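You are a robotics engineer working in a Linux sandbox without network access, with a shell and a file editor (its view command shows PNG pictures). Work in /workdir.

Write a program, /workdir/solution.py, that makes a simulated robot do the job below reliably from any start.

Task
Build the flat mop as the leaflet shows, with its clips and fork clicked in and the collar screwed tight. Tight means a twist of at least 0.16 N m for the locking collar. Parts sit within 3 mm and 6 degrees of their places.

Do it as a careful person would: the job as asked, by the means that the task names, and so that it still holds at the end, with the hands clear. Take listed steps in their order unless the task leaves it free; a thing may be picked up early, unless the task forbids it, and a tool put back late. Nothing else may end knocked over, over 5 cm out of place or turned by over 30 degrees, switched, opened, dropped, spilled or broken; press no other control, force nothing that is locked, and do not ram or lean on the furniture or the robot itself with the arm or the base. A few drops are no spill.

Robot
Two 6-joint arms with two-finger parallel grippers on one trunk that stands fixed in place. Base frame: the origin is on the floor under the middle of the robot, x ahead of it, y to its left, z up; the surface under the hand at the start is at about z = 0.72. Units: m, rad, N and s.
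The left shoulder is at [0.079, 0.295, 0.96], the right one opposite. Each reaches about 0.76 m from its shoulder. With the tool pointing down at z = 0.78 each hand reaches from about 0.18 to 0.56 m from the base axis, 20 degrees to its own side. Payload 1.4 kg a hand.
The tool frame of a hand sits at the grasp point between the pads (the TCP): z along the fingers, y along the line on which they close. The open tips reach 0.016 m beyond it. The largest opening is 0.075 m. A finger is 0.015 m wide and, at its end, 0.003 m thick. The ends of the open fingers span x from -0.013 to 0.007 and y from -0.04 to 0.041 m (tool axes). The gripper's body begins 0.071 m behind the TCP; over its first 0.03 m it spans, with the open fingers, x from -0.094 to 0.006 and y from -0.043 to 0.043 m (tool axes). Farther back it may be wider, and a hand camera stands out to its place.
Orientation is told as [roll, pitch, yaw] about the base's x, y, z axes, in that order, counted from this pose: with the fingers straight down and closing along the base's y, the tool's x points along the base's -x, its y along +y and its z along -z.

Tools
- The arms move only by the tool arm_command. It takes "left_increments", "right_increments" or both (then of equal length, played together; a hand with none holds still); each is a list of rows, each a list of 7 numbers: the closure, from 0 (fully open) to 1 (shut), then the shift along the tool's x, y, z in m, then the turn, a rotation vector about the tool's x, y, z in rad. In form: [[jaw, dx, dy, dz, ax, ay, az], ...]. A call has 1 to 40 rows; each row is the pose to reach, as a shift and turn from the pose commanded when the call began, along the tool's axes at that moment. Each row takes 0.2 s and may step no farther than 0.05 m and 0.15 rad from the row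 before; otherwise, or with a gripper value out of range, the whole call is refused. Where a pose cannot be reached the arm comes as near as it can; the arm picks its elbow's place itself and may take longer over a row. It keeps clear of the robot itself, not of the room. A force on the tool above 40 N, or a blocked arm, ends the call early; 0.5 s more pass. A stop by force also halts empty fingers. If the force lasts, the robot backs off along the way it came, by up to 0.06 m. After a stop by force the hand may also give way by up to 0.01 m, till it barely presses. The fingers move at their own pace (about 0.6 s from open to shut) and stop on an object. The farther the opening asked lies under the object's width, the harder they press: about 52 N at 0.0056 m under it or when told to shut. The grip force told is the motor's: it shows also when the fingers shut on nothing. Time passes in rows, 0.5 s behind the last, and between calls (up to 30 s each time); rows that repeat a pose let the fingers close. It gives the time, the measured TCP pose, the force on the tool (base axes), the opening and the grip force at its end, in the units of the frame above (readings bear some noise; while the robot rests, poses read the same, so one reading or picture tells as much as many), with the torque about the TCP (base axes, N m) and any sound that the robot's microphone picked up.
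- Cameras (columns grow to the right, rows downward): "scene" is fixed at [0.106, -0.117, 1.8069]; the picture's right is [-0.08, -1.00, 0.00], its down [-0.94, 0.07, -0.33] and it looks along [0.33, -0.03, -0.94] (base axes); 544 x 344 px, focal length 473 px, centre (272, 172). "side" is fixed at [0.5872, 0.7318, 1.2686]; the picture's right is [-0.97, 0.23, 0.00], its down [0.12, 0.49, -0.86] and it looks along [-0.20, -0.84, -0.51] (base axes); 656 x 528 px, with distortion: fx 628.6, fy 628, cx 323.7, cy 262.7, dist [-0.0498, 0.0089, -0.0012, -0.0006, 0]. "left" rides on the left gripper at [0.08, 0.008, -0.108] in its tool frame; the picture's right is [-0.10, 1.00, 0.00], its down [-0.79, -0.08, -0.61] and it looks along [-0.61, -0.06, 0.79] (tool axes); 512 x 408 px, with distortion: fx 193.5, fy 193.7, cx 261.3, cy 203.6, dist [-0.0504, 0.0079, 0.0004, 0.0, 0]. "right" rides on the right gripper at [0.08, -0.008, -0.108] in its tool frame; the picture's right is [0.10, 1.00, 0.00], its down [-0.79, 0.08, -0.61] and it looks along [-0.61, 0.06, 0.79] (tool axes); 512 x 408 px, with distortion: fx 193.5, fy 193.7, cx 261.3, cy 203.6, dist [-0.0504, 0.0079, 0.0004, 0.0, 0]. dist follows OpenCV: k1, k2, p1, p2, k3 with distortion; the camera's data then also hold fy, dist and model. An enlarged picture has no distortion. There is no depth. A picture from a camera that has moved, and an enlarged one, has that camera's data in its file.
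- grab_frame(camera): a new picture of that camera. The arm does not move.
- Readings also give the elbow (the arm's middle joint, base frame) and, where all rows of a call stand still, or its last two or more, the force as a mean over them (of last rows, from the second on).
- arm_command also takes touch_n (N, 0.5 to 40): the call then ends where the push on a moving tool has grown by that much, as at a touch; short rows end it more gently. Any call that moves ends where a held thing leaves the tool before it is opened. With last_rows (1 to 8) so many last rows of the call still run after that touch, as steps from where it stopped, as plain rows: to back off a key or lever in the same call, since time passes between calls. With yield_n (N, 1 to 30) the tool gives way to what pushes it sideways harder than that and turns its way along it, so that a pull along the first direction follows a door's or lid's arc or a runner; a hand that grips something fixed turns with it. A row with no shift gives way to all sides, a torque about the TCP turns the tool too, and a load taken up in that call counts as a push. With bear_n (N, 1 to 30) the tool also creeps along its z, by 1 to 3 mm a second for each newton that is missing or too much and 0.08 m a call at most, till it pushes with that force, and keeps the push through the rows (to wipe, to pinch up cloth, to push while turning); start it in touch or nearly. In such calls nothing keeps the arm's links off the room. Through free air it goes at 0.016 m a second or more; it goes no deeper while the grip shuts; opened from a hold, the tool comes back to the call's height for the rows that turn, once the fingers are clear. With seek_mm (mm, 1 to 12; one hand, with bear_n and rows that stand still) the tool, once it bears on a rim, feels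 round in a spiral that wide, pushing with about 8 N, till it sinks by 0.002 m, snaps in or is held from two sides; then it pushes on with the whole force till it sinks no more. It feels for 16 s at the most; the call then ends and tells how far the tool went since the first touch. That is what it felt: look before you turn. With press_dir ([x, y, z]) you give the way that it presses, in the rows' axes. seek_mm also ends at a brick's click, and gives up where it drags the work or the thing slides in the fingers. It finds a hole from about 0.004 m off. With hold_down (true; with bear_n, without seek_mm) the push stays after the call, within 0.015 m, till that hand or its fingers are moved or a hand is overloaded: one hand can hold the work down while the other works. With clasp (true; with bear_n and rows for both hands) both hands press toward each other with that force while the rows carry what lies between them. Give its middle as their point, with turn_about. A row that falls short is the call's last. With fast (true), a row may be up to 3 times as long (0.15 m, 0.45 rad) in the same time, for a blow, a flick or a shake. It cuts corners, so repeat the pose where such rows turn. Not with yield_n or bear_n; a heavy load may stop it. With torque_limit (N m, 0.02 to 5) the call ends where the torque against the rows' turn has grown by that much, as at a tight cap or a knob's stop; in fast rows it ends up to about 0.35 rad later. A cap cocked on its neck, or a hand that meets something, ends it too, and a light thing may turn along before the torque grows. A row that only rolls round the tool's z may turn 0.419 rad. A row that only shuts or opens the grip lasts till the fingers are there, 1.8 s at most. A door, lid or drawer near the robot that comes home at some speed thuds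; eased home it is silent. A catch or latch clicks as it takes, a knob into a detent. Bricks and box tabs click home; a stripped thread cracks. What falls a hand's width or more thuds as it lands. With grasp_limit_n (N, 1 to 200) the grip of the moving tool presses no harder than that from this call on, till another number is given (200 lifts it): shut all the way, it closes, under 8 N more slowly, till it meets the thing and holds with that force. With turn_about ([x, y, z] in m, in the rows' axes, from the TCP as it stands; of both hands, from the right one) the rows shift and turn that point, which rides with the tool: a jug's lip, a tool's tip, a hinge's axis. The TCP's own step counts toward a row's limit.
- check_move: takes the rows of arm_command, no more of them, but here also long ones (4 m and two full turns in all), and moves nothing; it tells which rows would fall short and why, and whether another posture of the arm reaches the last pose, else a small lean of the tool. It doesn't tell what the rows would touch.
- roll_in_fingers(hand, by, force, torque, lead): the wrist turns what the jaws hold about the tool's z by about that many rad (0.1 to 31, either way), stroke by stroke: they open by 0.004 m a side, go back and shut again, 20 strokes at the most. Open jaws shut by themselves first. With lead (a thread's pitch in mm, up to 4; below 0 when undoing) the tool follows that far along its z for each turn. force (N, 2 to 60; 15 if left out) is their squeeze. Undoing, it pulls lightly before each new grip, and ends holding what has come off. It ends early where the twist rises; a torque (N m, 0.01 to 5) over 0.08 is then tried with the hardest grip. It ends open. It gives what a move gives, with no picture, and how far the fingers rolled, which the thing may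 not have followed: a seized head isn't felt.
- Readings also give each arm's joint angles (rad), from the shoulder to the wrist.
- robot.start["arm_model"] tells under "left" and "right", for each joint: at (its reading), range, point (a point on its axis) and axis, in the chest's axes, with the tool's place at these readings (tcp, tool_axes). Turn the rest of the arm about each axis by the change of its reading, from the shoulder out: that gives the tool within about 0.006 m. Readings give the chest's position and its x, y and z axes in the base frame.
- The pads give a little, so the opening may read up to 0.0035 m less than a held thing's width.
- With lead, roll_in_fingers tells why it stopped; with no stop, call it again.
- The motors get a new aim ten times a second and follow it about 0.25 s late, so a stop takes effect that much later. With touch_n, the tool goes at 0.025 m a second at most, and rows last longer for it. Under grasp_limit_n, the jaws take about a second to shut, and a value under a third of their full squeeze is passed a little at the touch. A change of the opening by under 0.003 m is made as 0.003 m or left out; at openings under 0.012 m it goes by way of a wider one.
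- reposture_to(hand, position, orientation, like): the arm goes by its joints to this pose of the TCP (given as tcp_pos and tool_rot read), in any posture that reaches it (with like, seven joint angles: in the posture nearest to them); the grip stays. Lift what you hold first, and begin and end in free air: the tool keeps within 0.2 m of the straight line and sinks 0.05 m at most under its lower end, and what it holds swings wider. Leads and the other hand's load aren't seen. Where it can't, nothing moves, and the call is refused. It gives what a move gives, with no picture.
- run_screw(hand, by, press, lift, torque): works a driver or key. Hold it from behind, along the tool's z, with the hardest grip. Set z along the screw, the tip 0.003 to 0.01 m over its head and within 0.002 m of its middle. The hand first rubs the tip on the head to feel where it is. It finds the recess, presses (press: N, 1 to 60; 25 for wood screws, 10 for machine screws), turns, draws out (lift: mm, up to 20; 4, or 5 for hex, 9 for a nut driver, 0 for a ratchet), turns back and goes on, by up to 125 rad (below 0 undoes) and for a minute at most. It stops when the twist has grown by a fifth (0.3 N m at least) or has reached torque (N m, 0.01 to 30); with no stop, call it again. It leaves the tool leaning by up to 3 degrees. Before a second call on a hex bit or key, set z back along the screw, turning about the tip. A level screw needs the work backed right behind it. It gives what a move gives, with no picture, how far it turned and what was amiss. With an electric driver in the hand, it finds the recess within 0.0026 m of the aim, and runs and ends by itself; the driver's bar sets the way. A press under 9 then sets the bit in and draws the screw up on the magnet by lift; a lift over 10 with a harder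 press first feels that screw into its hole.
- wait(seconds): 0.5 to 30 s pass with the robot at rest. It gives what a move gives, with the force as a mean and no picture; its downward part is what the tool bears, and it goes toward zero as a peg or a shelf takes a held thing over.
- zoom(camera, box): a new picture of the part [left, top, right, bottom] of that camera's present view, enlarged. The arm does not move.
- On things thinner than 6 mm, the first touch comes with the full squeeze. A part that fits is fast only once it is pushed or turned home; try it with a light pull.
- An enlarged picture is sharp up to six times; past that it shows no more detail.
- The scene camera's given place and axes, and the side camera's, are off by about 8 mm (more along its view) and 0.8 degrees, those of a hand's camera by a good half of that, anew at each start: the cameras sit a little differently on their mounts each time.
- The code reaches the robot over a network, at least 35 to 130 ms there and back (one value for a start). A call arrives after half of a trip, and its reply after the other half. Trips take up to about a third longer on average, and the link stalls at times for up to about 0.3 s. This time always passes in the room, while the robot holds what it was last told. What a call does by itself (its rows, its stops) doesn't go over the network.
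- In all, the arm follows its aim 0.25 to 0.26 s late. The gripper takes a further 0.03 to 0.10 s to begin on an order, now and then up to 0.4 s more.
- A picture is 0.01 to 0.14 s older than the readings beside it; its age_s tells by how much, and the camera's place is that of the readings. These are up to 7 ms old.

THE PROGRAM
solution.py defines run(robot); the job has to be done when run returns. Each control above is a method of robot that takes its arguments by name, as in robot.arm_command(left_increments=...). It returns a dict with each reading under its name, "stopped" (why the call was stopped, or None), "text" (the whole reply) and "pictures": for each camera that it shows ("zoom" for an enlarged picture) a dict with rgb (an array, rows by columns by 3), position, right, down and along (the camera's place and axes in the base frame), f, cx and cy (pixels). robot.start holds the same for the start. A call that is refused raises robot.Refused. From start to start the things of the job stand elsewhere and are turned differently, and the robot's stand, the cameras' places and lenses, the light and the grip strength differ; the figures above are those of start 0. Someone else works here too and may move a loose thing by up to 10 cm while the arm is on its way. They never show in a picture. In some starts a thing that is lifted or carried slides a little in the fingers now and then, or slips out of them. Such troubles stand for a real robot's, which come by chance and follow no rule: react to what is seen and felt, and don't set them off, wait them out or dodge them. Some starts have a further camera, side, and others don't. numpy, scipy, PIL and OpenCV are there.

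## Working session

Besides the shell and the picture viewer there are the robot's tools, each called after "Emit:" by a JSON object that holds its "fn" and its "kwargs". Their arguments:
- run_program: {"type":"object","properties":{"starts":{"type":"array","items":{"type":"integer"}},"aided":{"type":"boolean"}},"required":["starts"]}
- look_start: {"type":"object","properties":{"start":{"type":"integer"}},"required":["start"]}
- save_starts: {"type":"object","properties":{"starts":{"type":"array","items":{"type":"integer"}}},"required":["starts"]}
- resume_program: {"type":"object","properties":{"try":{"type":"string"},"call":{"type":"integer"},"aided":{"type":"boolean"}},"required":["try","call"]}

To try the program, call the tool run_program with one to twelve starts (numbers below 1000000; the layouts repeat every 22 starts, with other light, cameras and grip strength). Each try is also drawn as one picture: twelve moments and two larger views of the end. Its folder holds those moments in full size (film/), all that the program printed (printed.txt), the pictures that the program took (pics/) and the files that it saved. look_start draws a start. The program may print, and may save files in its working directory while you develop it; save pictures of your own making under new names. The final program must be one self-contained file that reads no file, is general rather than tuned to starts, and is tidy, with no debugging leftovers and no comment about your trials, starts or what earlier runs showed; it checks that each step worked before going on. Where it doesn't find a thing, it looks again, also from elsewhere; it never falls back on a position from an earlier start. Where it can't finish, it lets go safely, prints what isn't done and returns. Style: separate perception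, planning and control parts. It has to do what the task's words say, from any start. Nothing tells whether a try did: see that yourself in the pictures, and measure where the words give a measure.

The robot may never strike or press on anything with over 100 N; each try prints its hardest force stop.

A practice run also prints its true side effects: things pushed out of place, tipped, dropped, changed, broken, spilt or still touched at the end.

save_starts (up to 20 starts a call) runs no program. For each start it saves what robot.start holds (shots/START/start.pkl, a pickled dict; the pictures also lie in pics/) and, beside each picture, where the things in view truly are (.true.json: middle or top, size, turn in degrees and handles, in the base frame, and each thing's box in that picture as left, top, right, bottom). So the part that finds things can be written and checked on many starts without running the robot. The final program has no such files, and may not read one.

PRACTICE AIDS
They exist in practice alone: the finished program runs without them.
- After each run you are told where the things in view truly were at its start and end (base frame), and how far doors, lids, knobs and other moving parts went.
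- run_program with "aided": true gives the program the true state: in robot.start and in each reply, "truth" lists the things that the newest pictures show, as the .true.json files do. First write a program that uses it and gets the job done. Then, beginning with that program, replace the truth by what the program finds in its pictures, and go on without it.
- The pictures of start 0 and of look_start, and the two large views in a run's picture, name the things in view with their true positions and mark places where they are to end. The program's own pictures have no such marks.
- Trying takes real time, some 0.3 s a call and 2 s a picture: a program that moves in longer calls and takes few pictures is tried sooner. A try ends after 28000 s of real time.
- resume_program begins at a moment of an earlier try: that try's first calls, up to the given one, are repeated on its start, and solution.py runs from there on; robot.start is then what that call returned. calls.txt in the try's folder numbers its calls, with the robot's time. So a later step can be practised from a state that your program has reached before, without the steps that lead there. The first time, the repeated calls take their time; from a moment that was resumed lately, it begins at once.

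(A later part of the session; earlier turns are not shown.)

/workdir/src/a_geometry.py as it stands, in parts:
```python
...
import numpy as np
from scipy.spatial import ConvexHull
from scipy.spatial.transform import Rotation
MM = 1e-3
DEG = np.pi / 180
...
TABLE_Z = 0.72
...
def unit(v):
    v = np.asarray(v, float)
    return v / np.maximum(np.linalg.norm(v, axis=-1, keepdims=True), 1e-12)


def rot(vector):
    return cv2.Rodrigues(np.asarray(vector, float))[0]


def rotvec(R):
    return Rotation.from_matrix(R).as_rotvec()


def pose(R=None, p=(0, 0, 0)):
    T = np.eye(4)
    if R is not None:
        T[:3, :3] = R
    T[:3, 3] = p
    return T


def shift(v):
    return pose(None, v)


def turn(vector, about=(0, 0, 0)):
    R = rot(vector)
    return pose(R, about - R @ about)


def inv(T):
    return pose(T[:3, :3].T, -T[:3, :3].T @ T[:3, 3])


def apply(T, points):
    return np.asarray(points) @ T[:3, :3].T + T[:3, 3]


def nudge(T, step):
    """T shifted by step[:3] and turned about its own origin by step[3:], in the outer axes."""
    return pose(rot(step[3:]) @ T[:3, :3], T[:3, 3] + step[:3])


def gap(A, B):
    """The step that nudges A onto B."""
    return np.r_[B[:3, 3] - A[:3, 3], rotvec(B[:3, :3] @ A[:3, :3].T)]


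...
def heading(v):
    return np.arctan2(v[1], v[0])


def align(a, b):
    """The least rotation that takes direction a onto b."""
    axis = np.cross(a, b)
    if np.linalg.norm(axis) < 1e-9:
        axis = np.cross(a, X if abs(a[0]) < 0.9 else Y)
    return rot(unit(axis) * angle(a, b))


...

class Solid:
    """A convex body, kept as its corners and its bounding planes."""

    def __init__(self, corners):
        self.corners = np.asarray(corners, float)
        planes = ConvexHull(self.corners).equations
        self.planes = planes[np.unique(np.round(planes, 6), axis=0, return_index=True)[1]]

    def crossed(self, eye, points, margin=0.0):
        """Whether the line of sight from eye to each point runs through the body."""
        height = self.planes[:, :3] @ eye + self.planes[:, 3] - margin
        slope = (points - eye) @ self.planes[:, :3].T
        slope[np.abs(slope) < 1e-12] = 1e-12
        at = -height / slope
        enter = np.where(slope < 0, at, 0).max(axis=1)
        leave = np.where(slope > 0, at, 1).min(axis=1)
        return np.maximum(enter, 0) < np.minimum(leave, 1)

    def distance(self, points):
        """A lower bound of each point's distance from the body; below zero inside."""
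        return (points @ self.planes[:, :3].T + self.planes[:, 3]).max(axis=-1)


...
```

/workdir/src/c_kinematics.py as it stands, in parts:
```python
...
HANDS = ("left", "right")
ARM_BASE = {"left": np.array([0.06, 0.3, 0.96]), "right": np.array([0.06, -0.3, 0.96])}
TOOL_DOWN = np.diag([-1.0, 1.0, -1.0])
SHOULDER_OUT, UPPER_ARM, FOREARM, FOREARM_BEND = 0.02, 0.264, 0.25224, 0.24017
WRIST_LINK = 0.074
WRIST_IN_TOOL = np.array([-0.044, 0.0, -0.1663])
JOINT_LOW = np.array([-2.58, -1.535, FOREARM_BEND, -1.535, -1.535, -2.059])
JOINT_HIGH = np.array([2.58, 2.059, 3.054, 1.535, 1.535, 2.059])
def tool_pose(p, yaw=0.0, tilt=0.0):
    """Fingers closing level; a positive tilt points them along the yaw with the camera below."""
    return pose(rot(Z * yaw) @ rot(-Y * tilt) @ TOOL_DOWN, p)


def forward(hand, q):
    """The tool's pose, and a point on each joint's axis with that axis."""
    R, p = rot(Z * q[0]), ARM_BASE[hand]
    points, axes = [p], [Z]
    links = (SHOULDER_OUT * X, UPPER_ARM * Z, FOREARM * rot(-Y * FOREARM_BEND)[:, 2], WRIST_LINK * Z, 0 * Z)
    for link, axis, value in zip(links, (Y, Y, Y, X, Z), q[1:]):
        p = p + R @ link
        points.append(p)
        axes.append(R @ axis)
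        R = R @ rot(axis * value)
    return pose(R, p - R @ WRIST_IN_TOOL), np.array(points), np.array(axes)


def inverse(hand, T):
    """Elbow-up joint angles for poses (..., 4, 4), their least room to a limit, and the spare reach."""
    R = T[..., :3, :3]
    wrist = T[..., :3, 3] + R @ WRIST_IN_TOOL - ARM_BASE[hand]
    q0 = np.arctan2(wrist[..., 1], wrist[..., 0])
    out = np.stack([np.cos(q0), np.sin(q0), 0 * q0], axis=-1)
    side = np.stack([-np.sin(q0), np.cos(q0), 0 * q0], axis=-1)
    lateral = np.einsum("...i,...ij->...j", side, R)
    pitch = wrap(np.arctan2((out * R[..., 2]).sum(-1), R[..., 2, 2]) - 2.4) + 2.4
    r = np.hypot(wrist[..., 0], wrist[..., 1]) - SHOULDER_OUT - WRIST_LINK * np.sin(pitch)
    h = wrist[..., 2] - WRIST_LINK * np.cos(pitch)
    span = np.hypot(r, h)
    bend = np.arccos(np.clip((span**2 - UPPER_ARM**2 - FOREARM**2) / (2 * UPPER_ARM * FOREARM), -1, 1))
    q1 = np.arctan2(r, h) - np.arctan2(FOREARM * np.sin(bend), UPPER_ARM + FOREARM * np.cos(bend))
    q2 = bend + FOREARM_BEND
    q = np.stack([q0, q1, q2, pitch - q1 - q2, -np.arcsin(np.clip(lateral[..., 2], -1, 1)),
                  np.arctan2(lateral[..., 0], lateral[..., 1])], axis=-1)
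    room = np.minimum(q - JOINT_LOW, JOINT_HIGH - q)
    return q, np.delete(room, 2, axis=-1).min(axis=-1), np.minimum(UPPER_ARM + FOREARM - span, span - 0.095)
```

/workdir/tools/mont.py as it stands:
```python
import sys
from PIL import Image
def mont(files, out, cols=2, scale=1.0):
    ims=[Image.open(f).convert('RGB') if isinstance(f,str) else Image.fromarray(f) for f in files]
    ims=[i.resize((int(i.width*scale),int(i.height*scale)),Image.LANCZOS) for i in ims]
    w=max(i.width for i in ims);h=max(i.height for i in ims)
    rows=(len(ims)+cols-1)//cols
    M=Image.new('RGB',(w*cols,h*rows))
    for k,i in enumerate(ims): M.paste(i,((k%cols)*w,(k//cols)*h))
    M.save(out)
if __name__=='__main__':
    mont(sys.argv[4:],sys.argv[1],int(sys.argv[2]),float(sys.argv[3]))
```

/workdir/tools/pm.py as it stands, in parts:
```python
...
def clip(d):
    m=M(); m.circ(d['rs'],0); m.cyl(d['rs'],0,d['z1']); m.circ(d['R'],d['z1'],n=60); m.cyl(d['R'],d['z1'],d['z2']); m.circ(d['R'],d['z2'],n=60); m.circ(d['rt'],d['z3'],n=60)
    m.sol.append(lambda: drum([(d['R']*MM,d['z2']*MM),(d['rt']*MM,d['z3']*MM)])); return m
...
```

View /workdir/view/a.png

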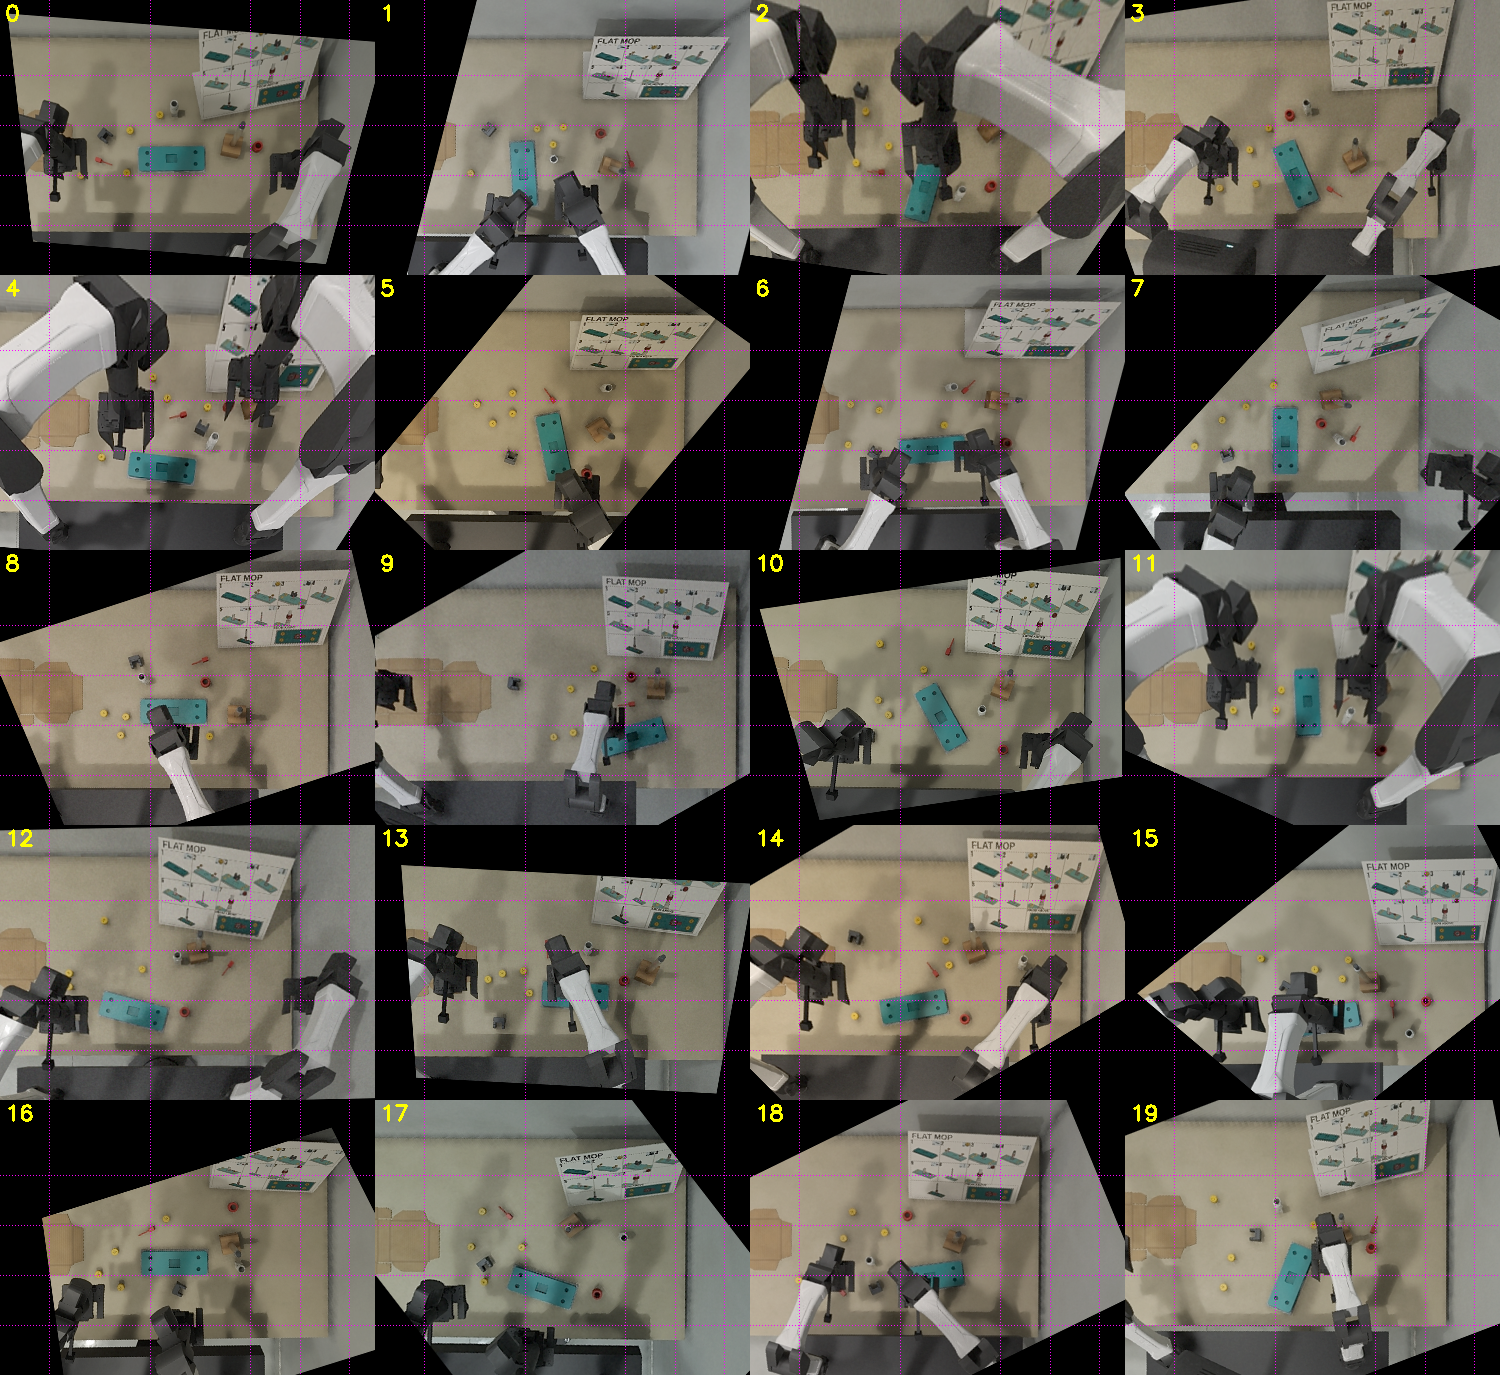

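```bash
cd /workdir; python - <<'E'
import re
s=open('src/a_geometry.py').read()
i=s.index('class Solid:')
s=s[:i]+'''def transforms(R, p):
    """Poses (..., 4, 4) from rotations (..., 3, 3) and places (..., 3)."""
    T = np.zeros(np.broadcast_shapes(np.shape(R)[:-2], np.shape(p)[:-1]) + (4, 4))
    T[..., :3, :3], T[..., :3, 3], T[..., 3, 3] = R, p, 1
    return T


def spins(axis, angles):
    """Rotations (..., 3, 3) about one axis."""
    K = np.cross(np.eye(3), axis)
    a = np.asarray(angles, float)[..., None, None]
    return np.eye(3) + np.sin(a) * K + (1 - np.cos(a)) * K @ K


class Solid:
    """A convex body, kept as its corners and its bounding planes."""

    def __init__(self, corners, planes=None):
        self.corners = np.asarray(corners, float)
        if planes is None:
            planes = ConvexHull(self.corners).equations
            planes = planes[np.unique(np.round(planes, 6), axis=0, return_index=True)[1]]
        self.planes = planes
        self.low, self.high = self.corners.min(axis=0), self.corners.max(axis=0)

    def moved(self, T):
        return Solid(apply(T, self.corners), self.planes @ inv(T))

    def crossed(self, eye, points, margin=0.0):
        """Whether the line of sight from eye to each point runs through the body."""
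        height = self.planes[:, :3] @ eye + self.planes[:, 3] - margin
        slope = (points - eye) @ self.planes[:, :3].T
        slope[np.abs(slope) < 1e-12] = 1e-12
        at = -height / slope
        enter = np.where(slope < 0, at, 0).max(axis=1)
        leave = np.where(slope > 0, at, 1).min(axis=1)
        return np.maximum(enter, 0) < np.minimum(leave, 1)

    def distance(self, points):
        """A lower bound of each point's distance from the body; below zero inside."""
        return (points @ self.planes[:, :3].T + self.planes[:, 3]).max(axis=-1)

    def edges(self):
        """Both ends of every edge and the normals of the two faces that meet in it."""
        hull = ConvexHull(self.corners)
        normals = hull.equations[:, :3]
        face, corner = np.nonzero(hull.neighbors > np.arange(len(normals))[:, None])
        other = hull.neighbors[face, corner]
        bent = (normals[face] * normals[other]).sum(axis=1) < 0.9999
        ends = [self.corners[hull.simplices[face, (corner + k) % 3]][bent] for k in (1, 2)]
        return ends[0], ends[1], normals[face][bent], normals[other][bent]

    def skin(self, spacing):
        """Points spread over the surface about that far apart, with their normals."""
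        hull = ConvexHull(self.corners)
        a, b, c = self.corners[hull.simplices].transpose(1, 0, 2)
        area = np.cumsum(np.linalg.norm(np.cross(b - a, c - a), axis=1)) / 2
        k = np.arange(int(area[-1] / spacing**2) + 1) + 0.5
        face = np.searchsorted(area, k / len(k) * area[-1])
        u, v = np.sqrt(k * 0.7548777 % 1)[:, None], (k * 0.5698403 % 1)[:, None]
        return a[face] * (1 - u) + b[face] * u * (1 - v) + c[face] * u * v, hull.equations[face, :3]

    def cloud(self, spacing):
        return np.vstack([self.corners, self.skin(spacing)[0]])


def hidden(solids, eye, points, margin=0.0):
    """Whether any of the solids lies between the eye and each point."""
    result = np.zeros(len(points), bool)
    for solid in solids:
        result |= solid.crossed(eye, points, margin)
    return result


def box(low, high):
    return Solid(list(itertools.product(*zip(low, high))))


def ring(radius, z, count=32):
    a = (np.arange(count) + 0.5) * 2 * np.pi / count
    return np.c_[radius * np.cos(a), radius * np.sin(a), np.full(count, z)]


def drum(profile, frame=np.eye(4), count=32):
    """A round convex body about the frame's z from (radius, z) pairs."""
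    return Solid(apply(frame, np.vstack([ring(r, z, count) for r, z in profile])))
'''
open('src/a_geometry.py','w').write(s)
E
mv src/c_kinematics.py src/b_kinematics.py
python - <<'E'
s=open('/workdir/src/b_kinematics.py').read()
i=s.index('def forward'); j=s.index('def inverse')
s=s[:i]+'''def links(hand, q):
    """The frames (..., 7, 4, 4) behind each of the six joints and at the tool, for angles (..., 6)."""
    offsets = (ARM_BASE[hand], SHOULDER_OUT * X, UPPER_ARM * Z, FOREARM * rot(-Y * FOREARM_BEND)[:, 2],
               WRIST_LINK * Z, 0 * Z)
    frames = [np.eye(4)]
    for k, (offset, axis) in enumerate(zip(offsets, (Z, Y, Y, Y, X, Z))):
        frames.append(frames[-1] @ transforms(spins(axis, q[..., k]), offset))
    return np.stack(frames[1:] + [frames[-1] @ shift(-WRIST_IN_TOOL)], axis=-3)


def forward(hand, q):
    return links(hand, np.asarray(q))[..., -1, :, :]


'''+s[j:]
open('/workdir/src/b_kinematics.py','w').write(s)
E
cat > tools/build.py <<'E'
import glob,sys
def build(extra=None,out='/workdir/solution.py',upto=None):
    fs=[f for f in sorted(glob.glob('/workdir/src/[a-z]_*.py')) if upto is None or f.split('/')[-1][0]<=upto]
    s='\n\n'.join(open(f).read().strip('\n')+'\n' for f in fs)
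    for e in (extra or []): s+='\n\n'+open(e).read()
    if out: open(out,'w').write(s)
    return s
if __name__=='__main__': build(sys.argv[1:])
E
cat > tools/S.py <<'E'
import sys; sys.path.insert(0,'/workdir/tools')
import glob as _g
for _f in sorted(_g.glob('/workdir/src/[a-z]_*.py')): exec(compile(open(_f).read(),_f,'exec'))
from mont import mont
import pickle,time,glob,json
np.set_printoptions(precision=3,suppress=True,linewidth=170)
E
cd tools; python -c "
from S import *
q=np.array([[.2,.3,1.7,1.1,.2,.3],[0,0,1,1,0,0]]); T=forward('left',q); print(inverse('left',T))
d=drum([(1,0),(1,1)]); print([x.shape for x in d.edges()], d.skin(.1)[0].shape, d.moved(turn([1,2,3],np.array([1,0,0.]))).distance(apply(turn([1,2,3],np.array([1,0,0.])),[[0,0,.5],[0,0,2]])))
"
cd ..; python - <<'E'
import pickle,sys
sys.path.insert(0,'/workdir/tools')
from mont import mont
import numpy as np
st,log=pickle.load(open('/workdir/runs/006_start0/log.pkl','rb'))
g=lambda a:((a/255.)**0.6*255).astype(np.uint8)
mont([g(log[i]['r']['pictures']['zoom']['rgb']) for i in (38,40,42,33,35,46)],'/workdir/view/a.png',3,1)
print(log[38]['r']['pictures']['zoom'].keys(), log[38]['r'].keys()); print(log[37]['r']['text'])
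E
```

```text
(array([[ 0.2,  0.3,  1.7,  1.1,  0.2,  0.3],
       [ 0. ,  0. ,  1. ,  1. , -0. ,  0. ]]), array([0.435, 0.535]), array([0.131, 0.037]))
[(96, 3), (96, 3), (96, 3), (96, 3)] (1252, 3) [-0.5  1. ]
dict_keys(['position', 'right', 'down', 'along', 'f', 'cx', 'cy', 'age_s', 'rgb']) dict_keys(['stopped', 'text', '5.16 times; it has an f, cx and cy of its own', 'truth', 'pictures'])
time: 63.3
left_tcp_pos: [0.3004, 0.3491, 0.9995]
left_tool_rot: [-0.002, -0.004, 0.0]
left_wrist_force: [-1.4, 0.1, -0.5]
left_torque: [-0.02, -0.02, 0.02]
left_gripper_width: 0.075
left_gripper_force: 0.1
left_joint angles: [-0.173, 0.061, 0.0, 1.684, 1.393, 1.567, -0.173]
left_elbow: [0.096, 0.3061, 1.224]
right_tcp_pos: [0.5293, -0.1562, 0.831]
right_tool_rot: [-0.047, -0.543, 0.099]
right_wrist_force: [-2.9, -0.2, 1.3]
right_torque: [-0.06, 0.02, -0.08]
right_gripper_width: 0.075
right_gripper_force: 0.0
right_joint angles: [0.335, 0.656, 0.0, 1.6, 0.365, 1.737, 0.206]
right_elbow: [0.2311, -0.2399, 1.169]
right joints allow a turn about the tool's z of: [1.92, -2.269]
chest position: [0.0001, 0.0001, 0.9599]
chest axes: [[1.0, 0.0, 0.0], [0.0, 1.0, 0.0], [0.0, 0.0, 1.0]]
```

View /workdir/view/a.png

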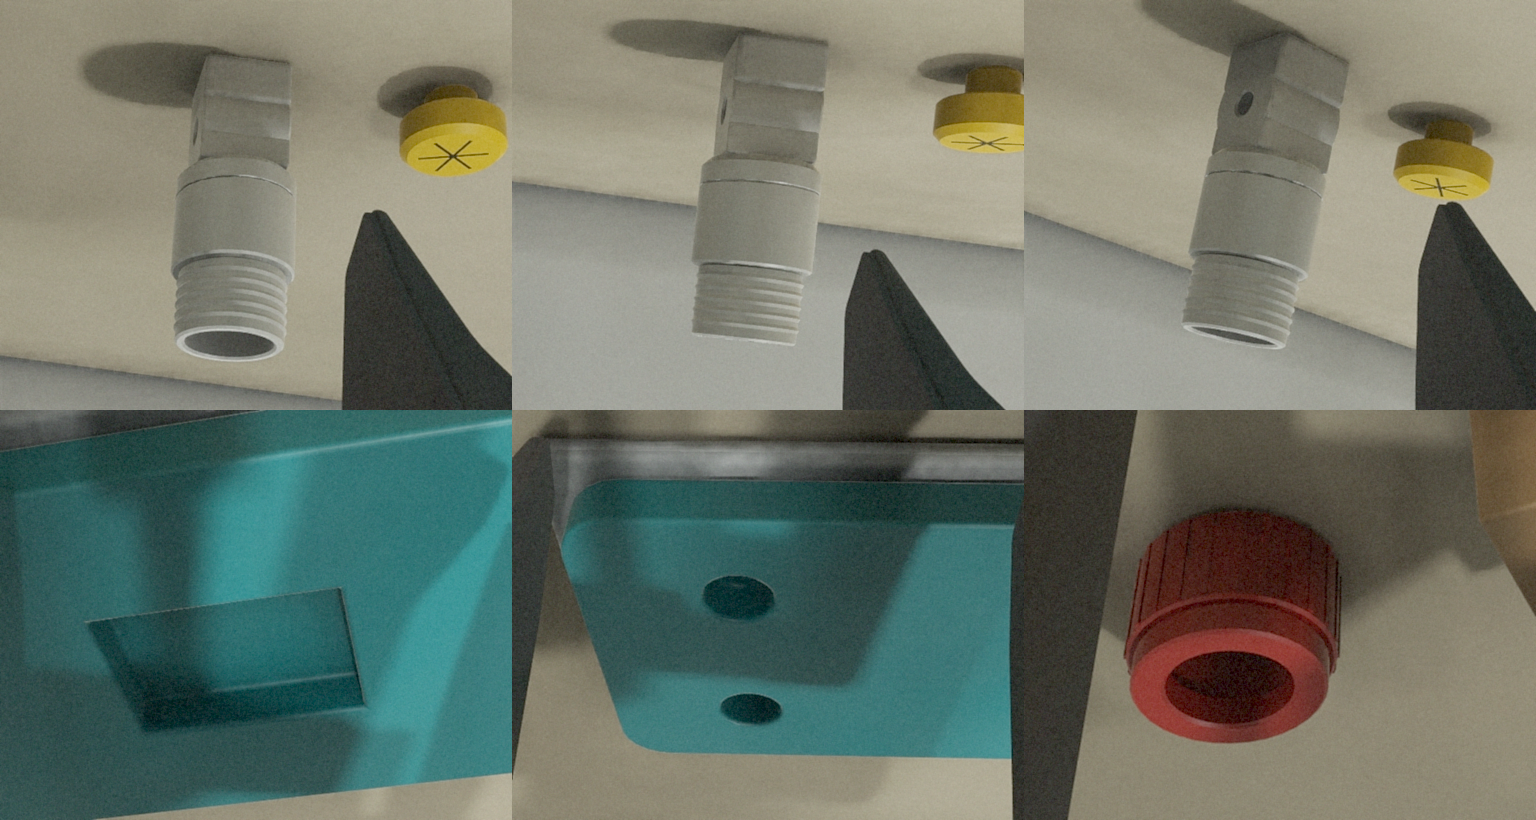

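```bash
cd /workdir; cat > src/c_models.py <<'E'
# =============================================================================
# Models of the parts and the hands
# =============================================================================

COLOURS = TEAL, YELLOW, RED, DARK, GREY, WOOD, METAL, CLOTH = range(8)
ALONG_X = rot(Y * np.pi / 2)


@dataclass
class Shape:
    """What a camera can see of a rigid thing: convex solids, their edges and their skin.

    An edge sample has the columns: point, tangent, the normals of its two faces, rounding, colour.
    A skin sample has: point, normal, colour.
    """
    solids: list
    edges: np.ndarray
    skin: np.ndarray

    def moved(self, T):
        edges, skin = self.edges.copy(), self.skin.copy()
        for samples, vectors in ((edges, 4), (skin, 2)):
            for k in range(vectors):
                samples[:, 3 * k:3 * k + 3] = samples[:, 3 * k:3 * k + 3] @ T[:3, :3].T
            samples[:, :3] += T[:3, 3]
        return Shape([solid.moved(T) for solid in self.solids], edges, skin)

    def __add__(self, other):
        return Shape(self.solids + other.solids, np.vstack([self.edges, other.edges]),
                     np.vstack([self.skin, other.skin]))

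    @property
    def corners(self):
        return np.vstack([solid.corners for solid in self.solids])


def sample_lines(a, b, spacing):
    """Points along the lines from a to b, and the line that each one belongs to."""
    counts = np.maximum(1, np.round(np.linalg.norm(b - a, axis=1) / spacing)).astype(int)
    line = np.repeat(np.arange(len(a)), counts)
    share = np.concatenate([(np.arange(n) + 0.5) / n for n in counts])
    return a[line] + (b - a)[line] * share[:, None], line


def body(colour, solids, rounding=0.8 * MM, spacing=2.5 * MM):
    edges, skin = [], []
    for solid in solids:
        a, b, left, right = solid.edges()
        points, line = sample_lines(a, b, spacing)
        left, right = left[line], right[line]
        core = points - rounding * (left + right) / (1 + np.maximum((left * right).sum(1, keepdims=True), 0))
        edges.append(np.c_[core, unit(b - a)[line], left, right, np.tile([rounding, colour], (len(line), 1))])
        points, normals = solid.skin(1.6 * spacing)
        skin.append(np.c_[points, normals, np.full(len(points), colour)])
    return Shape(list(solids), np.vstack(edges), np.vstack(skin))


def rim(colour, outline, frame, spacing=2.5 * MM):
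    """The edge of an opening in the face whose normal is the frame's z."""
    following = np.roll(outline, -1, axis=0)
    points, line = sample_lines(outline, following, spacing)
    edges = np.c_[points, unit(following - outline)[line], np.tile([*Z, *Z, 0, colour], (len(line), 1))]
    return Shape([], edges, np.zeros((0, 7))).moved(frame)


def mm(*values):
    return np.array(values, float) * MM


def mm_box(x, y, z):
    return box(*mm(x, y, z).T)


def mm_drum(*profile, frame=np.eye(4), count=32):
    return drum(mm(*profile), frame, count)


def cross_hole(colour, radius, x, z):
    """The mouth of a hole along x, in the face that looks away from the middle."""
    return rim(colour, ring(radius * MM, 0, 16), pose(rot(Y * np.sign(x) * np.pi / 2), mm(x, 0, z)))


PLATE_TOP = 18 * MM
CLIP_HOLES = mm((95, 23, 0), (95, -23, 0), (-95, 23, 0), (-95, -23, 0))
CLIP_STEM, CLIP_HEIGHT = mm(9, 19)
RECESS_DEPTH, FORK_BASE, FORK_HALF, HINGE_HEIGHT = mm(8, 14.3, 21.5, 32.8)
SOCKET_HEIGHT, SOCKET_BORE, SOCKET_THREAD = mm(78, 40, 17.5)
PIN_LENGTH, TUBE_LENGTH, COLLAR_HEIGHT, STAND_HEIGHT, STAND_FLOOR = mm(46, 212, 27, 50, 8)


def plate_shape():
    corners = [ring(12.2 * MM, z * MM) + mm(x, y, 0) for x in (-117.5, 117.5) for y in (-35.2, 35.2) for z in (0, -11.2)]
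    shape = body(TEAL, [Solid(np.vstack(corners))], 0.3 * MM, 4 * MM)
    for hole in CLIP_HOLES:
        shape += rim(TEAL, ring(7.6 * MM, 0, 16), shift(hole))
    recess = mm((22.35, 17.2, 0), (-22.35, 17.2, 0), (-22.35, -17.2, 0), (22.35, -17.2, 0))
    shape += rim(TEAL, recess, np.eye(4), 4 * MM)
    shape.solids.append(mm_box((-135, 135), (-52.5, 52.5), (-18, -12.5)))
    return shape


def clip_shape():
    return body(YELLOW, [mm_drum((7.15, 0), (7.15, 9)), mm_drum((14, 9), (14, 16.8), (12, 19))], 0.2 * MM)


def fork_shape():
    solids = [mm_box((-21.5, 21.5), (-16.4, 16.4), (0, 14.3))]
    holes = []
    for side in (-1, 1):
        top = [(10.9 * np.cos(a), 32.9 + 10.9 * np.sin(a)) for a in np.linspace(0, np.pi, 11)]
        profile = top + [(-10.9, 14.3), (10.9, 14.3)]
        solids.append(Solid(mm(*[(side * x, y, z) for x in (12.5, 21.6) for y, z in profile])))
        solids.append(mm_box((-12.6, 12.6), (side * 13.8, side * 16.6), (14.3, 19.5)))
        outer = cross_hole(DARK, 3.7, 21.6, 32.8)
        holes += [outer.moved(turn(Z * np.pi * (side < 0))), outer.moved(turn(Z * np.pi * (side < 0)) @ shift(mm(-34.1, 0, 0)))]
    return sum(holes, body(DARK, solids))


def socket_shape():
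    shape = body(GREY, [mm_box((-11.8, 11.8), (-11, 11), (0, 33.8)), mm_drum((16, 33.8), (16, 60.3)),
                        mm_drum((14.15, 60.3), (14.15, 78))], 0.5 * MM)
    shape += rim(GREY, ring(11.5 * MM, 0), shift(Z * SOCKET_HEIGHT))
    return shape + cross_hole(GREY, 3, 11.8, 18.4) + cross_hole(GREY, 3, -11.8, 18.4)


def pin_shape():
    shaft = mm_drum((2.45, 0), (2.45, 43.6), (0.8, 46), frame=pose(ALONG_X), count=16)
    return body(RED, [mm_box((-24, 0), (-8, 8), (-8, 8))], 1 * MM, 2 * MM) + body(RED, [shaft], 0, 2 * MM)


def tube_shape():
    return (body(METAL, [mm_drum((11, 0), (11, 190))], 0.3 * MM, 4 * MM)
            + body(DARK, [mm_drum((8, 190), (8, 210), (6.5, 212))], 0.3 * MM))


def collar_shape():
    shape = body(RED, [mm_drum((19.4, 0), (19.4, 20.3)), mm_drum((17.6, 20.3), (17.6, 26.7))], 0.4 * MM)
    return (shape + rim(RED, ring(11.5 * MM, 0), shift(mm(0, 0, 26.7)))
            + rim(RED, ring(14.7 * MM, 0), turn(X * np.pi)))


def stand_shape():
    return body(WOOD, [mm_box((-35, 35), (-35, 35), (0, 50))], 1 * MM, 4 * MM)


FINGER_TIP = mm((7, 16, 3), (-6, 16, 3), (-18, 0, 5.5), (-43, -30, 13), (7.5, -30, 13))
FINGER_ROOT = mm((7.5, -30, 13), (-43, -30, 13), (-94, -55, 22), (-94, -66, 22), (8, -66, 22), (8, -55, 22))
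FINGERS = [[Solid([(x, side * y, z) for x, z, thickness in profile for y in (0, thickness)])
            for profile in (FINGER_TIP, FINGER_ROOT)] for side in (-1, 1)]
FINGER_REACH = 16 * MM
WIDEST = 75 * MM
HAND_BODY = [mm_box((-94, 6), (-43, 43), (-87, -58)), mm_box((-94, -70), (-20, 20), (-110, -87)),
             mm_drum((30, -190), (30, -87), frame=shift(mm(-44, 0, 0)), count=12),
             mm_box((-14, 78), (-12, 12), (-130, -114)),
             mm_box((-16, 16), (-23, 23), (-14, 14)).moved(pose(rot(-Y * 37 * DEG), mm(91, 0, -121)))]


def finger_solids(width):
    return [solid.moved(shift(Y * side * width / 2)) for side, finger in zip((-1, 1), FINGERS) for solid in finger]


def resting(shape, R):
    """The pose in which the shape, turned by R, lies on the table over the origin."""
    corners = shape.corners @ R.T
    middle = (corners.min(axis=0) + corners.max(axis=0)) / 2
    return pose(R, (-middle[0], -middle[1], TABLE_Z - corners[:, 2].min()))


def grasps_at(point, closing_axes, width):
    """Tool poses that pinch a point along each closing axis, from every side, with the part's width there."""
    found = []
    for axis in closing_axes:
        start = align(Y, axis)
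        for sign in (0, np.pi):
            R = start @ rot(Z * sign) @ spins(Y, np.arange(0, 360, 7.5) * DEG)
            found += [(T, width) for T in transforms(R, point - R @ mm(0, 0, 11))]
    return found


def diameters(step):
    return spins(Z, np.arange(0, 180, step) * DEG) @ Y


@dataclass(eq=False)
class Kind:
    """A kind of part: its shape, how it can lie on the table and how it can be held.

    Its first rest is the usual one. It looks the same after a turn by the period about its z (0: any turn).
    """
    name: str
    shape: Shape
    colour: int
    period: float
    rests: list
    grasps: list = field(default_factory=list)

    def __post_init__(self):
        self.rests = [resting(self.shape, rot(vector)) for vector in self.rests]
        corners = self.shape.corners
        self.middle = (corners.min(axis=0) + corners.max(axis=0)) / 2
        self.radius = np.linalg.norm(corners - self.middle, axis=1).max()
        self.hull = Solid(corners)
        self.cloud = np.vstack([solid.cloud(10 * MM) for solid in self.shape.solids])
        self.widths = np.array([width for _, width in self.grasps])
        self.grasps = np.array([T for T, _ in self.grasps])


UPRIGHT, ON_SIDE, ON_END, UPSIDE_DOWN = 0 * X, X * np.pi / 2, Y * np.pi / 2, X * np.pi
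PLATE = Kind("plate", plate_shape(), TEAL, np.pi, [UPRIGHT])
STAND = Kind("stand", stand_shape(), WOOD, np.pi / 2, [UPRIGHT])
CLIP = Kind("clip", clip_shape(), YELLOW, 0, [UPRIGHT, UPSIDE_DOWN, ON_SIDE, X * 52.7 * DEG],
            grasps_at(mm(0, 0, 16), diameters(15), 28 * MM))
FORK = Kind("fork", fork_shape(), DARK, np.pi, [ON_SIDE, UPRIGHT, ON_END],
            grasps_at(mm(0, 0, 27), [X], 43 * MM))
SOCKET = Kind("socket", socket_shape(), GREY, np.pi, [UPRIGHT, UPSIDE_DOWN, ON_SIDE, ON_END],
              grasps_at(mm(0, 0, 44), diameters(15), 32 * MM))
PIN = Kind("pin", pin_shape(), RED, 2 * np.pi, [UPRIGHT], grasps_at(mm(-14, 0, 0), [Y], 16 * MM))
TUBE = Kind("tube", tube_shape(), METAL, 0, [ON_SIDE], grasps_at(mm(0, 0, 165), diameters(15), 22 * MM))
COLLAR = Kind("collar", collar_shape(), RED, 0, [UPRIGHT, UPSIDE_DOWN, ON_SIDE],
              grasps_at(mm(0, 0, 10), diameters(15), 39 * MM))
E
cat > src/f_planning.py <<'E'
# =============================================================================
# Planning: room to move
# =============================================================================

FINGER_CLOUD = np.vstack([solid.cloud(9 * MM) for finger in FINGERS for solid in finger])
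FINGER_SIDE = np.concatenate([np.full(len(solid.cloud(9 * MM)), side)
                              for side, finger in zip((-1, 1), FINGERS) for solid in finger])
BODY_CLOUD = np.vstack([solid.cloud(14 * MM) for solid in HAND_BODY])
BODY_MARGIN = 3 * MM
LINK_BALLS = ([(1, Z * z, 0.05) for z in np.linspace(0, UPPER_ARM, 6)]
              + [(2, rot(-Y * FOREARM_BEND)[:, 2] * z + X * -0.02, 0.05) for z in np.linspace(0, FOREARM, 8)]
              + [(3, mm(0, 0, 20), 0.045), (3, mm(-60, 0, 74), 0.045), (3, mm(-60, 0, 30), 0.04)])
HAND_BALLS = [(6, mm(*point), radius * MM) for *point, radius in (
    (-44, 0, -165, 45), (-44, 0, -115, 50), (-70, 0, -70, 62), (-15, 0, -70, 62), (-20, 0, -20, 55),
    (20, 0, -122, 25), (55, 0, -122, 25), (91, 0, -121, 30))]
FURNITURE = [box((-0.15, -0.44, 0), (0.165, 0.44, 0.875)), box((-0.07, -0.05, 0), (0.03, 0.05, 2)),
             box((-1, -2, 0), (2, 2, TABLE_Z))]
JOINT_ROOM, SPARE_REACH = 0.07, 0.012


def balls(frames, layout):
    """The centres (..., n, 3) and radii of balls that ride on an arm's links."""
    link, offset, radius = (np.array(column) for column in zip(*layout))
    return (frames[..., link, :3, :3] @ offset[..., None])[..., 0] + frames[..., link, :3, 3], radius


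def reachable(hand, T):
    _, room, spare = inverse(hand, T)
    return (room > JOINT_ROOM) & (spare > SPARE_REACH)


class Space:
    """The room that one arm has among solids and beside the other arm."""

    def __init__(self, hand, solids, other_joints=None):
        self.hand, self.solids = hand, FURNITURE + list(solids)
        self.other = None
        if other_joints is not None:
            self.other = balls(links(other_hand(hand), other_joints), LINK_BALLS + HAND_BALLS)

    def clearance(self, q, width, load=None, enough=0.03):
        """For joint angles (m, 6): how far arm, hand and load (points in the tool frame) stay from everything."""
        frames = links(self.hand, np.atleast_2d(q))
        local = np.vstack([BODY_CLOUD, FINGER_CLOUD + np.outer(FINGER_SIDE, Y) * width / 2]
                          + ([] if load is None else [load]))
        centres, radii = balls(frames, LINK_BALLS[2:])
        points = np.concatenate([centres, local @ frames[:, 6, :3, :3].transpose(0, 2, 1) + frames[:, 6, None, :3, 3]], 1)
        radii = np.r_[radii, np.full(len(BODY_CLOUD), BODY_MARGIN), np.zeros(len(local) - len(BODY_CLOUD))]
        low, high = (points - radii[:, None]).min(axis=1) - enough, (points + radii[:, None]).max(axis=1) + enough
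        least = np.full(len(points), enough)
        for solid in self.solids:
            near = ((solid.low < high) & (solid.high > low)).all(axis=1)
            if near.any():
                least[near] = np.minimum(least[near], (solid.distance(points[near]) - radii).min(axis=1))
        if self.other is not None:
            outer = np.r_[:len(LINK_BALLS) - 2, len(LINK_BALLS) - 2:len(radii):5]
            apart = np.linalg.norm(points[:, outer, None] - self.other[0], axis=-1)
            least = np.minimum(least, (apart - radii[outer, None] - self.other[1]).min(axis=(1, 2)) - 0.015)
        return least

    def clearance_at(self, poses, width, load=None):
        return self.clearance(inverse(self.hand, np.array(poses))[0], width, load).min()

    def route(self, start, goal, width, load=None, margin=0.022):
        """Joint angles to pass through from start to goal, or None: the shortest free way in a lazy roadmap."""
        ends = np.array([start, goal])
        tools = forward(self.hand, ends)
        allowed = np.minimum(self.clearance(ends, width, load), margin) - 2 * MM
        nodes = [start, goal]
        for T in tools:
            inward = unit((ARM_BASE[self.hand] - T[:3, 3]) * (1, 1, 0))
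            for step in (0.04 * Z, 0.09 * Z, 0.16 * Z + 0.04 * inward, 0.1 * Z + 0.1 * inward, -0.07 * T[:3, 2],
                         -0.14 * T[:3, 2]):
                if inverse(self.hand, shift(step) @ T)[2] > 0:
                    nodes.append(inverse(self.hand, shift(step) @ T)[0])
        chance = np.random.default_rng(0)
        nodes += list(start + (goal - start) * chance.random((60, 1))
                      + chance.normal((0, -0.35, 0, 0, 0, 0), (0.35, 0.3, 0.3, 0.3, 0.2, 0.3), (60, 6)))
        nodes = np.clip(nodes, JOINT_LOW + 0.05, JOINT_HIGH - 0.05)
        nodes[:, 2] = np.maximum(nodes[:, 2], FOREARM_BEND + 0.35)
        nodes[:2] = ends

        def free(q):
            places = forward(self.hand, q)[:, None, :3, 3]
            needed = (allowed + 0.15 * np.linalg.norm(places - tools[:, :3, 3], axis=-1)).min(axis=1)
            return self.clearance(q, width, load) > np.minimum(needed, margin)

        nodes = nodes[np.r_[True, True, free(nodes[2:])]]
        length = joint_distance(nodes[:, None], nodes)
        cost, checked = length + 0.05, set()
        for _ in range(300):
            before = dijkstra(cost, indices=0, return_predecessors=True)[1]
            if before[1] < 0:
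                break
            path = [1]
            while path[0] != 0:
                path.insert(0, before[path[0]])
            for a, b in zip(path, path[1:]):
                if (a, b) not in checked:
                    checked.add((a, b))
                    if not free(np.linspace(nodes[a], nodes[b], int(length[a, b] / 0.015) + 3)[1:-1]).all():
                        cost[a, b] = cost[b, a] = np.inf
                        break
            else:
                return nodes[path]
        return None


def joint_distance(a, b):
    """About how far the hand's parts travel between two postures."""
    return np.linalg.norm((a - b) * (0.5, 0.5, 0.45, 0.25, 0.18, 0.12), axis=-1)


def other_hand(hand):
    return HANDS[hand == "left"]


def parked(hand):
    """Joint angles with the arm folded back and its camera over the table."""
    return np.array([-0.3 if hand == "left" else 0.3, -0.75, 2.2, 1.05, 0, 0])
E
sed -i 's/^from scipy.spatial import ConvexHull/from scipy.sparse.csgraph import dijkstra\nfrom scipy.spatial import ConvexHull/' src/a_geometry.py
cd tools; time python -c "
from S import *
for k in (PLATE,CLIP,FORK,SOCKET,PIN,TUBE,COLLAR): print(k.name,k.shape.edges.shape,k.shape.skin.shape,k.grasps.shape,k.cloud.shape)
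print(FINGER_CLOUD.shape,BODY_CLOUD.shape)
for h in HANDS:
  T=forward(h,parked(h)); print(T, links(h,parked(h))[:,:3,3])
sp=Space('right',[TUBE.hull.moved(shift([.5,-.3,.728]))],parked('left'))
a=inverse('right',tool_pose([.5,-.45,.78],0,.3))[0]; b=inverse('right',tool_pose([.5,-.15,.78],0,.3))[0]
t=time.time(); print(sp.route(a,b,.05),time.time()-t); print(sp.clearance(parked('right'),.05))
"
```

```text
plate (564, 14) (1381, 7) (0,) (1439, 3)
clip (416, 14) (171, 7) (1152, 4, 4) (188, 3)
fork (548, 14) (622, 7) (96, 4, 4) (178, 3)
socket (896, 14) (702, 7) (1152, 4, 4) (250, 3)
pin (528, 14) (271, 7) (96, 4, 4) (85, 3)
tube (1984, 14) (430, 7) (1152, 4, 4) (314, 3)
collar (608, 14) (468, 7) (1152, 4, 4) (204, 3)
(428, 3) (430, 3)
[[-0.765  0.296  0.572  0.236]
 [ 0.237  0.955 -0.177  0.245]
 [-0.598  0.    -0.801  1.023]
 [ 0.     0.     0.     1.   ]] [[ 0.06   0.3    0.96 ]
 [ 0.079  0.294  0.96 ]
 [-0.093  0.347  1.153]
 [ 0.133  0.278  1.242]
 [ 0.175  0.264  1.183]
 [ 0.175  0.264  1.183]
 [ 0.236  0.245  1.023]]
[[-0.765 -0.296  0.572  0.236]
 [-0.237  0.955  0.177 -0.245]
 [-0.598  0.    -0.801  1.023]
 [ 0.     0.     0.     1.   ]] [[ 0.06  -0.3    0.96 ]
 [ 0.079 -0.294  0.96 ]
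 [-0.093 -0.347  1.153]
 [ 0.133 -0.278  1.242]
 [ 0.175 -0.264  1.183]
 [ 0.175 -0.264  1.183]
 [ 0.236 -0.245  1.023]]Traceback (most recent call last):
  File "<string>", line 9, in <module>
    t=time.time(); print(sp.route(a,b,.05),time.time()-t); print(sp.clearance(parked('right'),.05))
                         ~~~~~~~~^^^^^^^^^
  File "/workdir/src/f_planning.py", line 68, in route
    allowed = np.minimum(self.clearance(ends, width, load), margin) - 2 * MM
                         ~~~~~~~~~~~~~~^^^^^^^^^^^^^^^^^^^
  File "/workdir/src/f_planning.py", line 46, in clearance
    centres, radii = balls(frames, LINK_BALLS[2:])
                     ~~~~~^^^^^^^^^^^^^^^^^^^^^^^^
  File "/workdir/src/f_planning.py", line 24, in balls
    return (frames[..., link, :3, :3] @ offset[..., None])[..., 0] + frames[..., link, :3, 3], radius
           ~~~~~~~~~~~~~~~~~~~~~~~~~~~~~~~~~~~~~~~~~~~~~~~~~~~~~~~~^~~~~~~~~~~~~~~~~~~~~~~~~~
ValueError: operands could not be broadcast together with shapes (2,15,3) (15,2,3) 

real	0m0.575s
user	0m0.575s
sys	0m0.086s
```

```bash
cd /workdir; python - <<'E'
s=open('src/f_planning.py').read()
s=s.replace('''    return (frames[..., link, :3, :3] @ offset[..., None])[..., 0] + frames[..., link, :3, 3], radius''','''    frames = frames[..., link, :, :]
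    return (frames[..., :3, :3] @ offset[..., None])[..., 0] + frames[..., :3, 3], radius''')
open('src/f_planning.py','w').write(s)
E
cat > src/h_control.py <<'E'
# =============================================================================
# Control: the arms
# =============================================================================

ROW_SHIFT, ROW_TURN, MOST_ROWS = 0.04, 0.11, 40


class Trouble(Exception):
    """A step did not work out; the message says how."""


def eased(count):
    """Shares of a way for that many rows, the first and last ones shorter."""
    steps = np.minimum(np.minimum(np.arange(count), np.arange(count)[::-1]) + 1.0, 2)
    return np.cumsum(steps) / steps.sum()


def joint_rows(hand, start, goal, pace=1.0):
    shares = np.linspace(0, 1, 41)
    T = forward(hand, start + np.outer(shares, goal - start))
    turns = Rotation.from_matrix(T[1:, :3, :3] @ T[:-1, :3, :3].transpose(0, 2, 1)).magnitude()
    effort = np.maximum(np.linalg.norm(np.diff(T[:, :3, 3], axis=0), axis=1) / ROW_SHIFT, turns / ROW_TURN) / pace
    effort = np.r_[0, np.cumsum(effort + 1e-9)]
    shares = np.interp(eased(int(effort[-1]) + 2) * effort[-1], effort, shares)
    return list(forward(hand, start + np.outer(shares, goal - start)))


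def line_rows(start, goal, step=0.012):
    way = gap(start, goal)
    count = int(max(np.linalg.norm(way[:3]) / step, np.linalg.norm(way[3:]) / (0.6 * ROW_TURN))) + 1
    return [nudge(start, way * (k + 1) / count) for k in range(count)]


class Arm:
    """One arm, moved in the coordinates of its own readings."""

    def __init__(self, link, hand):
        self.link, self.hand = link, hand
        self.closure = 1 - self.width / WIDEST

    def read(self, name):
        return np.array(self.link.readings[f"{self.hand}_{name}"], float)

    @property
    def reading(self):
        return pose(Rotation.from_euler("xyz", self.read("tool_rot")).as_matrix() @ TOOL_DOWN, self.read("tcp_pos"))

    @property
    def joints(self):
        return inverse(self.hand, self.reading)[0]

    @property
    def width(self):
        return float(self.read("gripper_width"))

    def send(self, steps, **options):
        """One call with steps given as poses in the tool's present frame."""
        rows = [[float(v) for v in (np.clip(self.closure, 0, 1), *D[:3, 3], *rotvec(D[:3, :3]))] for D in steps]
        return self.link.call("arm_command", **{f"{self.hand}_increments": rows}, **options)

    def play(self, poses, **options):
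        """Runs through the poses, in as many calls as they need; gives the last reply."""
        while True:
            steps = inv(self.reading) @ np.array(poses[:MOST_ROWS])
            too_far = np.flatnonzero(Rotation.from_matrix(steps[:, :3, :3]).magnitude() > 2)
            count = too_far[0] if len(too_far) else len(steps)
            reply = self.send(steps[:count], **options)
            poses = poses[count:]
            if reply["stopped"] or not poses:
                return reply

    def follow(self, route, pace=1.0):
        poses = [T for a, b in zip(route, route[1:]) for T in joint_rows(self.hand, a, b, pace)]
        return self.play(poses + poses[-1:] * 2)

    def open_to(self, width):
        self.closure = 1 - min(width, WIDEST) / WIDEST
        return self.send([np.eye(4)])


class Link:
    """The connection to the robot, with its newest readings."""

    def __init__(self, robot):
        self.robot, self.readings = robot, robot.start

    def call(self, name, **arguments):
        try:
            reply = getattr(self.robot, name)(**arguments)
        except self.robot.Refused as refusal:
            raise Trouble(f"{name} was refused: {refusal}") from refusal
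        if "left_tcp_pos" in reply:
            self.readings = reply
        return reply
E
cat > tools/x_collect.py <<'E'
import pickle
def run(robot):
    log=[]
    try: collect(robot,log)
    finally: pickle.dump(({k:v for k,v in robot.start.items()},log),open('log.pkl','wb'))
def campose(c): return pose(Rotation.from_matrix(np.c_[c['right'],c['down'],c['along']]).as_matrix(),c['position'])
KN={'mop plate':PLATE,'cloth clip':CLIP,'swivel fork':FORK,'handle socket':SOCKET,'pivot pin':PIN,'handle tube':TUBE,'locking collar':COLLAR,'handle stand':STAND}
def collect(robot,log):
    link=Link(robot); arms={h:Arm(link,h) for h in HANDS}; rng=np.random.default_rng(int(abs(robot.start['left_tcp_pos'][0])*1e4))
    mount={h:inv(arms[h].reading)@campose(robot.start['pictures'][h]) for h in HANDS}
    things={}
    def snap(cam,box_,tag):
        r=link.call('zoom',camera=cam,box=[int(x) for x in box_]) if box_ is not None else link.call('grab_frame',camera=cam)
        log.append(dict(tag=tag,cam=cam,pic=list(r['pictures'].values())[0],read={h:arms[h].reading for h in HANDS},width={h:arms[h].width for h in HANDS}))
        for t in r['truth']:
            if 'size' in t: things[(t['name'],round(t['centre'][0],2),round(t['centre'][1],2))]=t
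        log[-1]['truth']=r['truth']
    for h in HANDS:
        a=arms[h]; top=min(a.reading[2,3]-0.03,0.99)
        rt=Space(h,[box((0.3,-1,0),(1,1,top))],arms[other_hand(h)].joints).route(a.joints,parked(h),0.075)
        if rt is None: print('no park',h); rt=[a.joints,parked(h)]
        r=a.follow(rt); print(h,len(rt),r['stopped'],np.round(a.joints-parked(h),3))
    for cam in ('scene','left','right'): snap(cam,None,'wide')
    for i in range(3):
        for j in range(2): snap('scene',[i*170,j*160,i*170+204,j*160+184],'survey')
    for h in HANDS:
        for i in range(3): snap(h,[i*160,0,i*160+192,230],'survey')
    solids=[box((0.63,-1,0),(1,-0.12,1.0)),box((-1,-1,0),(1,-0.6,2))]; items=[]
    for t in things.values():
        if t['name'] in KN:
            k=KN[t['name']]; R=rot(Z*t['yaw']*DEG)@(rot(X*np.pi/2) if t['tilt']>45 else np.eye(3)); T=pose(R,t['centre']-R@k.middle)
            solids.append(k.hull.moved(T)); items.append((k,np.array(t['centre'])))
    log.append(dict(tag='things',things=list(things.values())))
    for h in HANDS:
        a=arms[h]; sp=Space(h,solids,arms[other_hand(h)].joints); cam=mount[h]
        for w in (0.075,0.04,0.015,0.075): a.open_to(w); snap(h,[170,130,342,268],'fingers')
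        for k,p in items:
            d=np.linalg.norm((p-ARM_BASE[h])[:2])
            if k is not PLATE and d>np.linalg.norm((p-ARM_BASE[other_hand(h)])[:2]): continue
            for rep in range({PLATE:5,CLIP:1}.get(k,2)):
                for _ in range(300):
                    T=tool_pose(p,heading(p-ARM_BASE[h])+rng.uniform(-1.3,1.3),rng.uniform(-0.4,0.9)); far=rng.uniform(0.05,0.13)+(0.15*rng.random() if k is PLATE else k.radius*0.5)
                    T=T@shift(-Z*far)
                    if k is PLATE: T=T@shift(-X*0.04)
                    if not reachable(h,T) or sp.clearance_at([T],0.075)<0.028: continue
                    rt=sp.route(a.joints,inverse(h,T)[0],0.075,margin=0.028)
                    if rt is not None: break
                else: print('no look',h,k.name); continue
                r=a.follow(rt)
                if r['stopped']: print(k.name,r['stopped'])
                c=robot.start['pictures'][h]; v=apply(inv(a.reading@cam),p); u=c['cx']+c['f']*v[0]/v[2]; w=c['cy']+c['f']*v[1]/v[2]; s=c['f']*(k.radius+0.035)/v[2]
                snap(h,[max(0,u-s*1.25),max(0,w-s),min(512,u+s*1.25),min(408,w+s)],k.name); log[-1]['target']=p
        rt=sp.route(a.joints,parked(h),0.075); a.follow(rt)
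E
cd tools; python -c "
from S import *
sp=Space('right',[TUBE.hull.moved(shift([.5,-.3,.728]))],parked('left'))
a=inverse('right',tool_pose([.5,-.45,.78],0,.3))[0]; b=inverse('right',tool_pose([.5,-.15,.78],0,.3))[0]
t=time.time(); print(sp.route(a,b,.05),time.time()-t); print(sp.clearance(parked('right'),.05))
"; cd ..; python tools/build.py tools/x_collect.py
```

```text
[[-0.334  0.824  1.468  0.566 -0.097 -0.32 ]
 [ 0.045  0.329  1.405  0.392  0.038 -0.197]
 [ 0.334  0.824  1.468  0.566  0.097  0.32 ]] 0.6064321994781494
[0.03]
```

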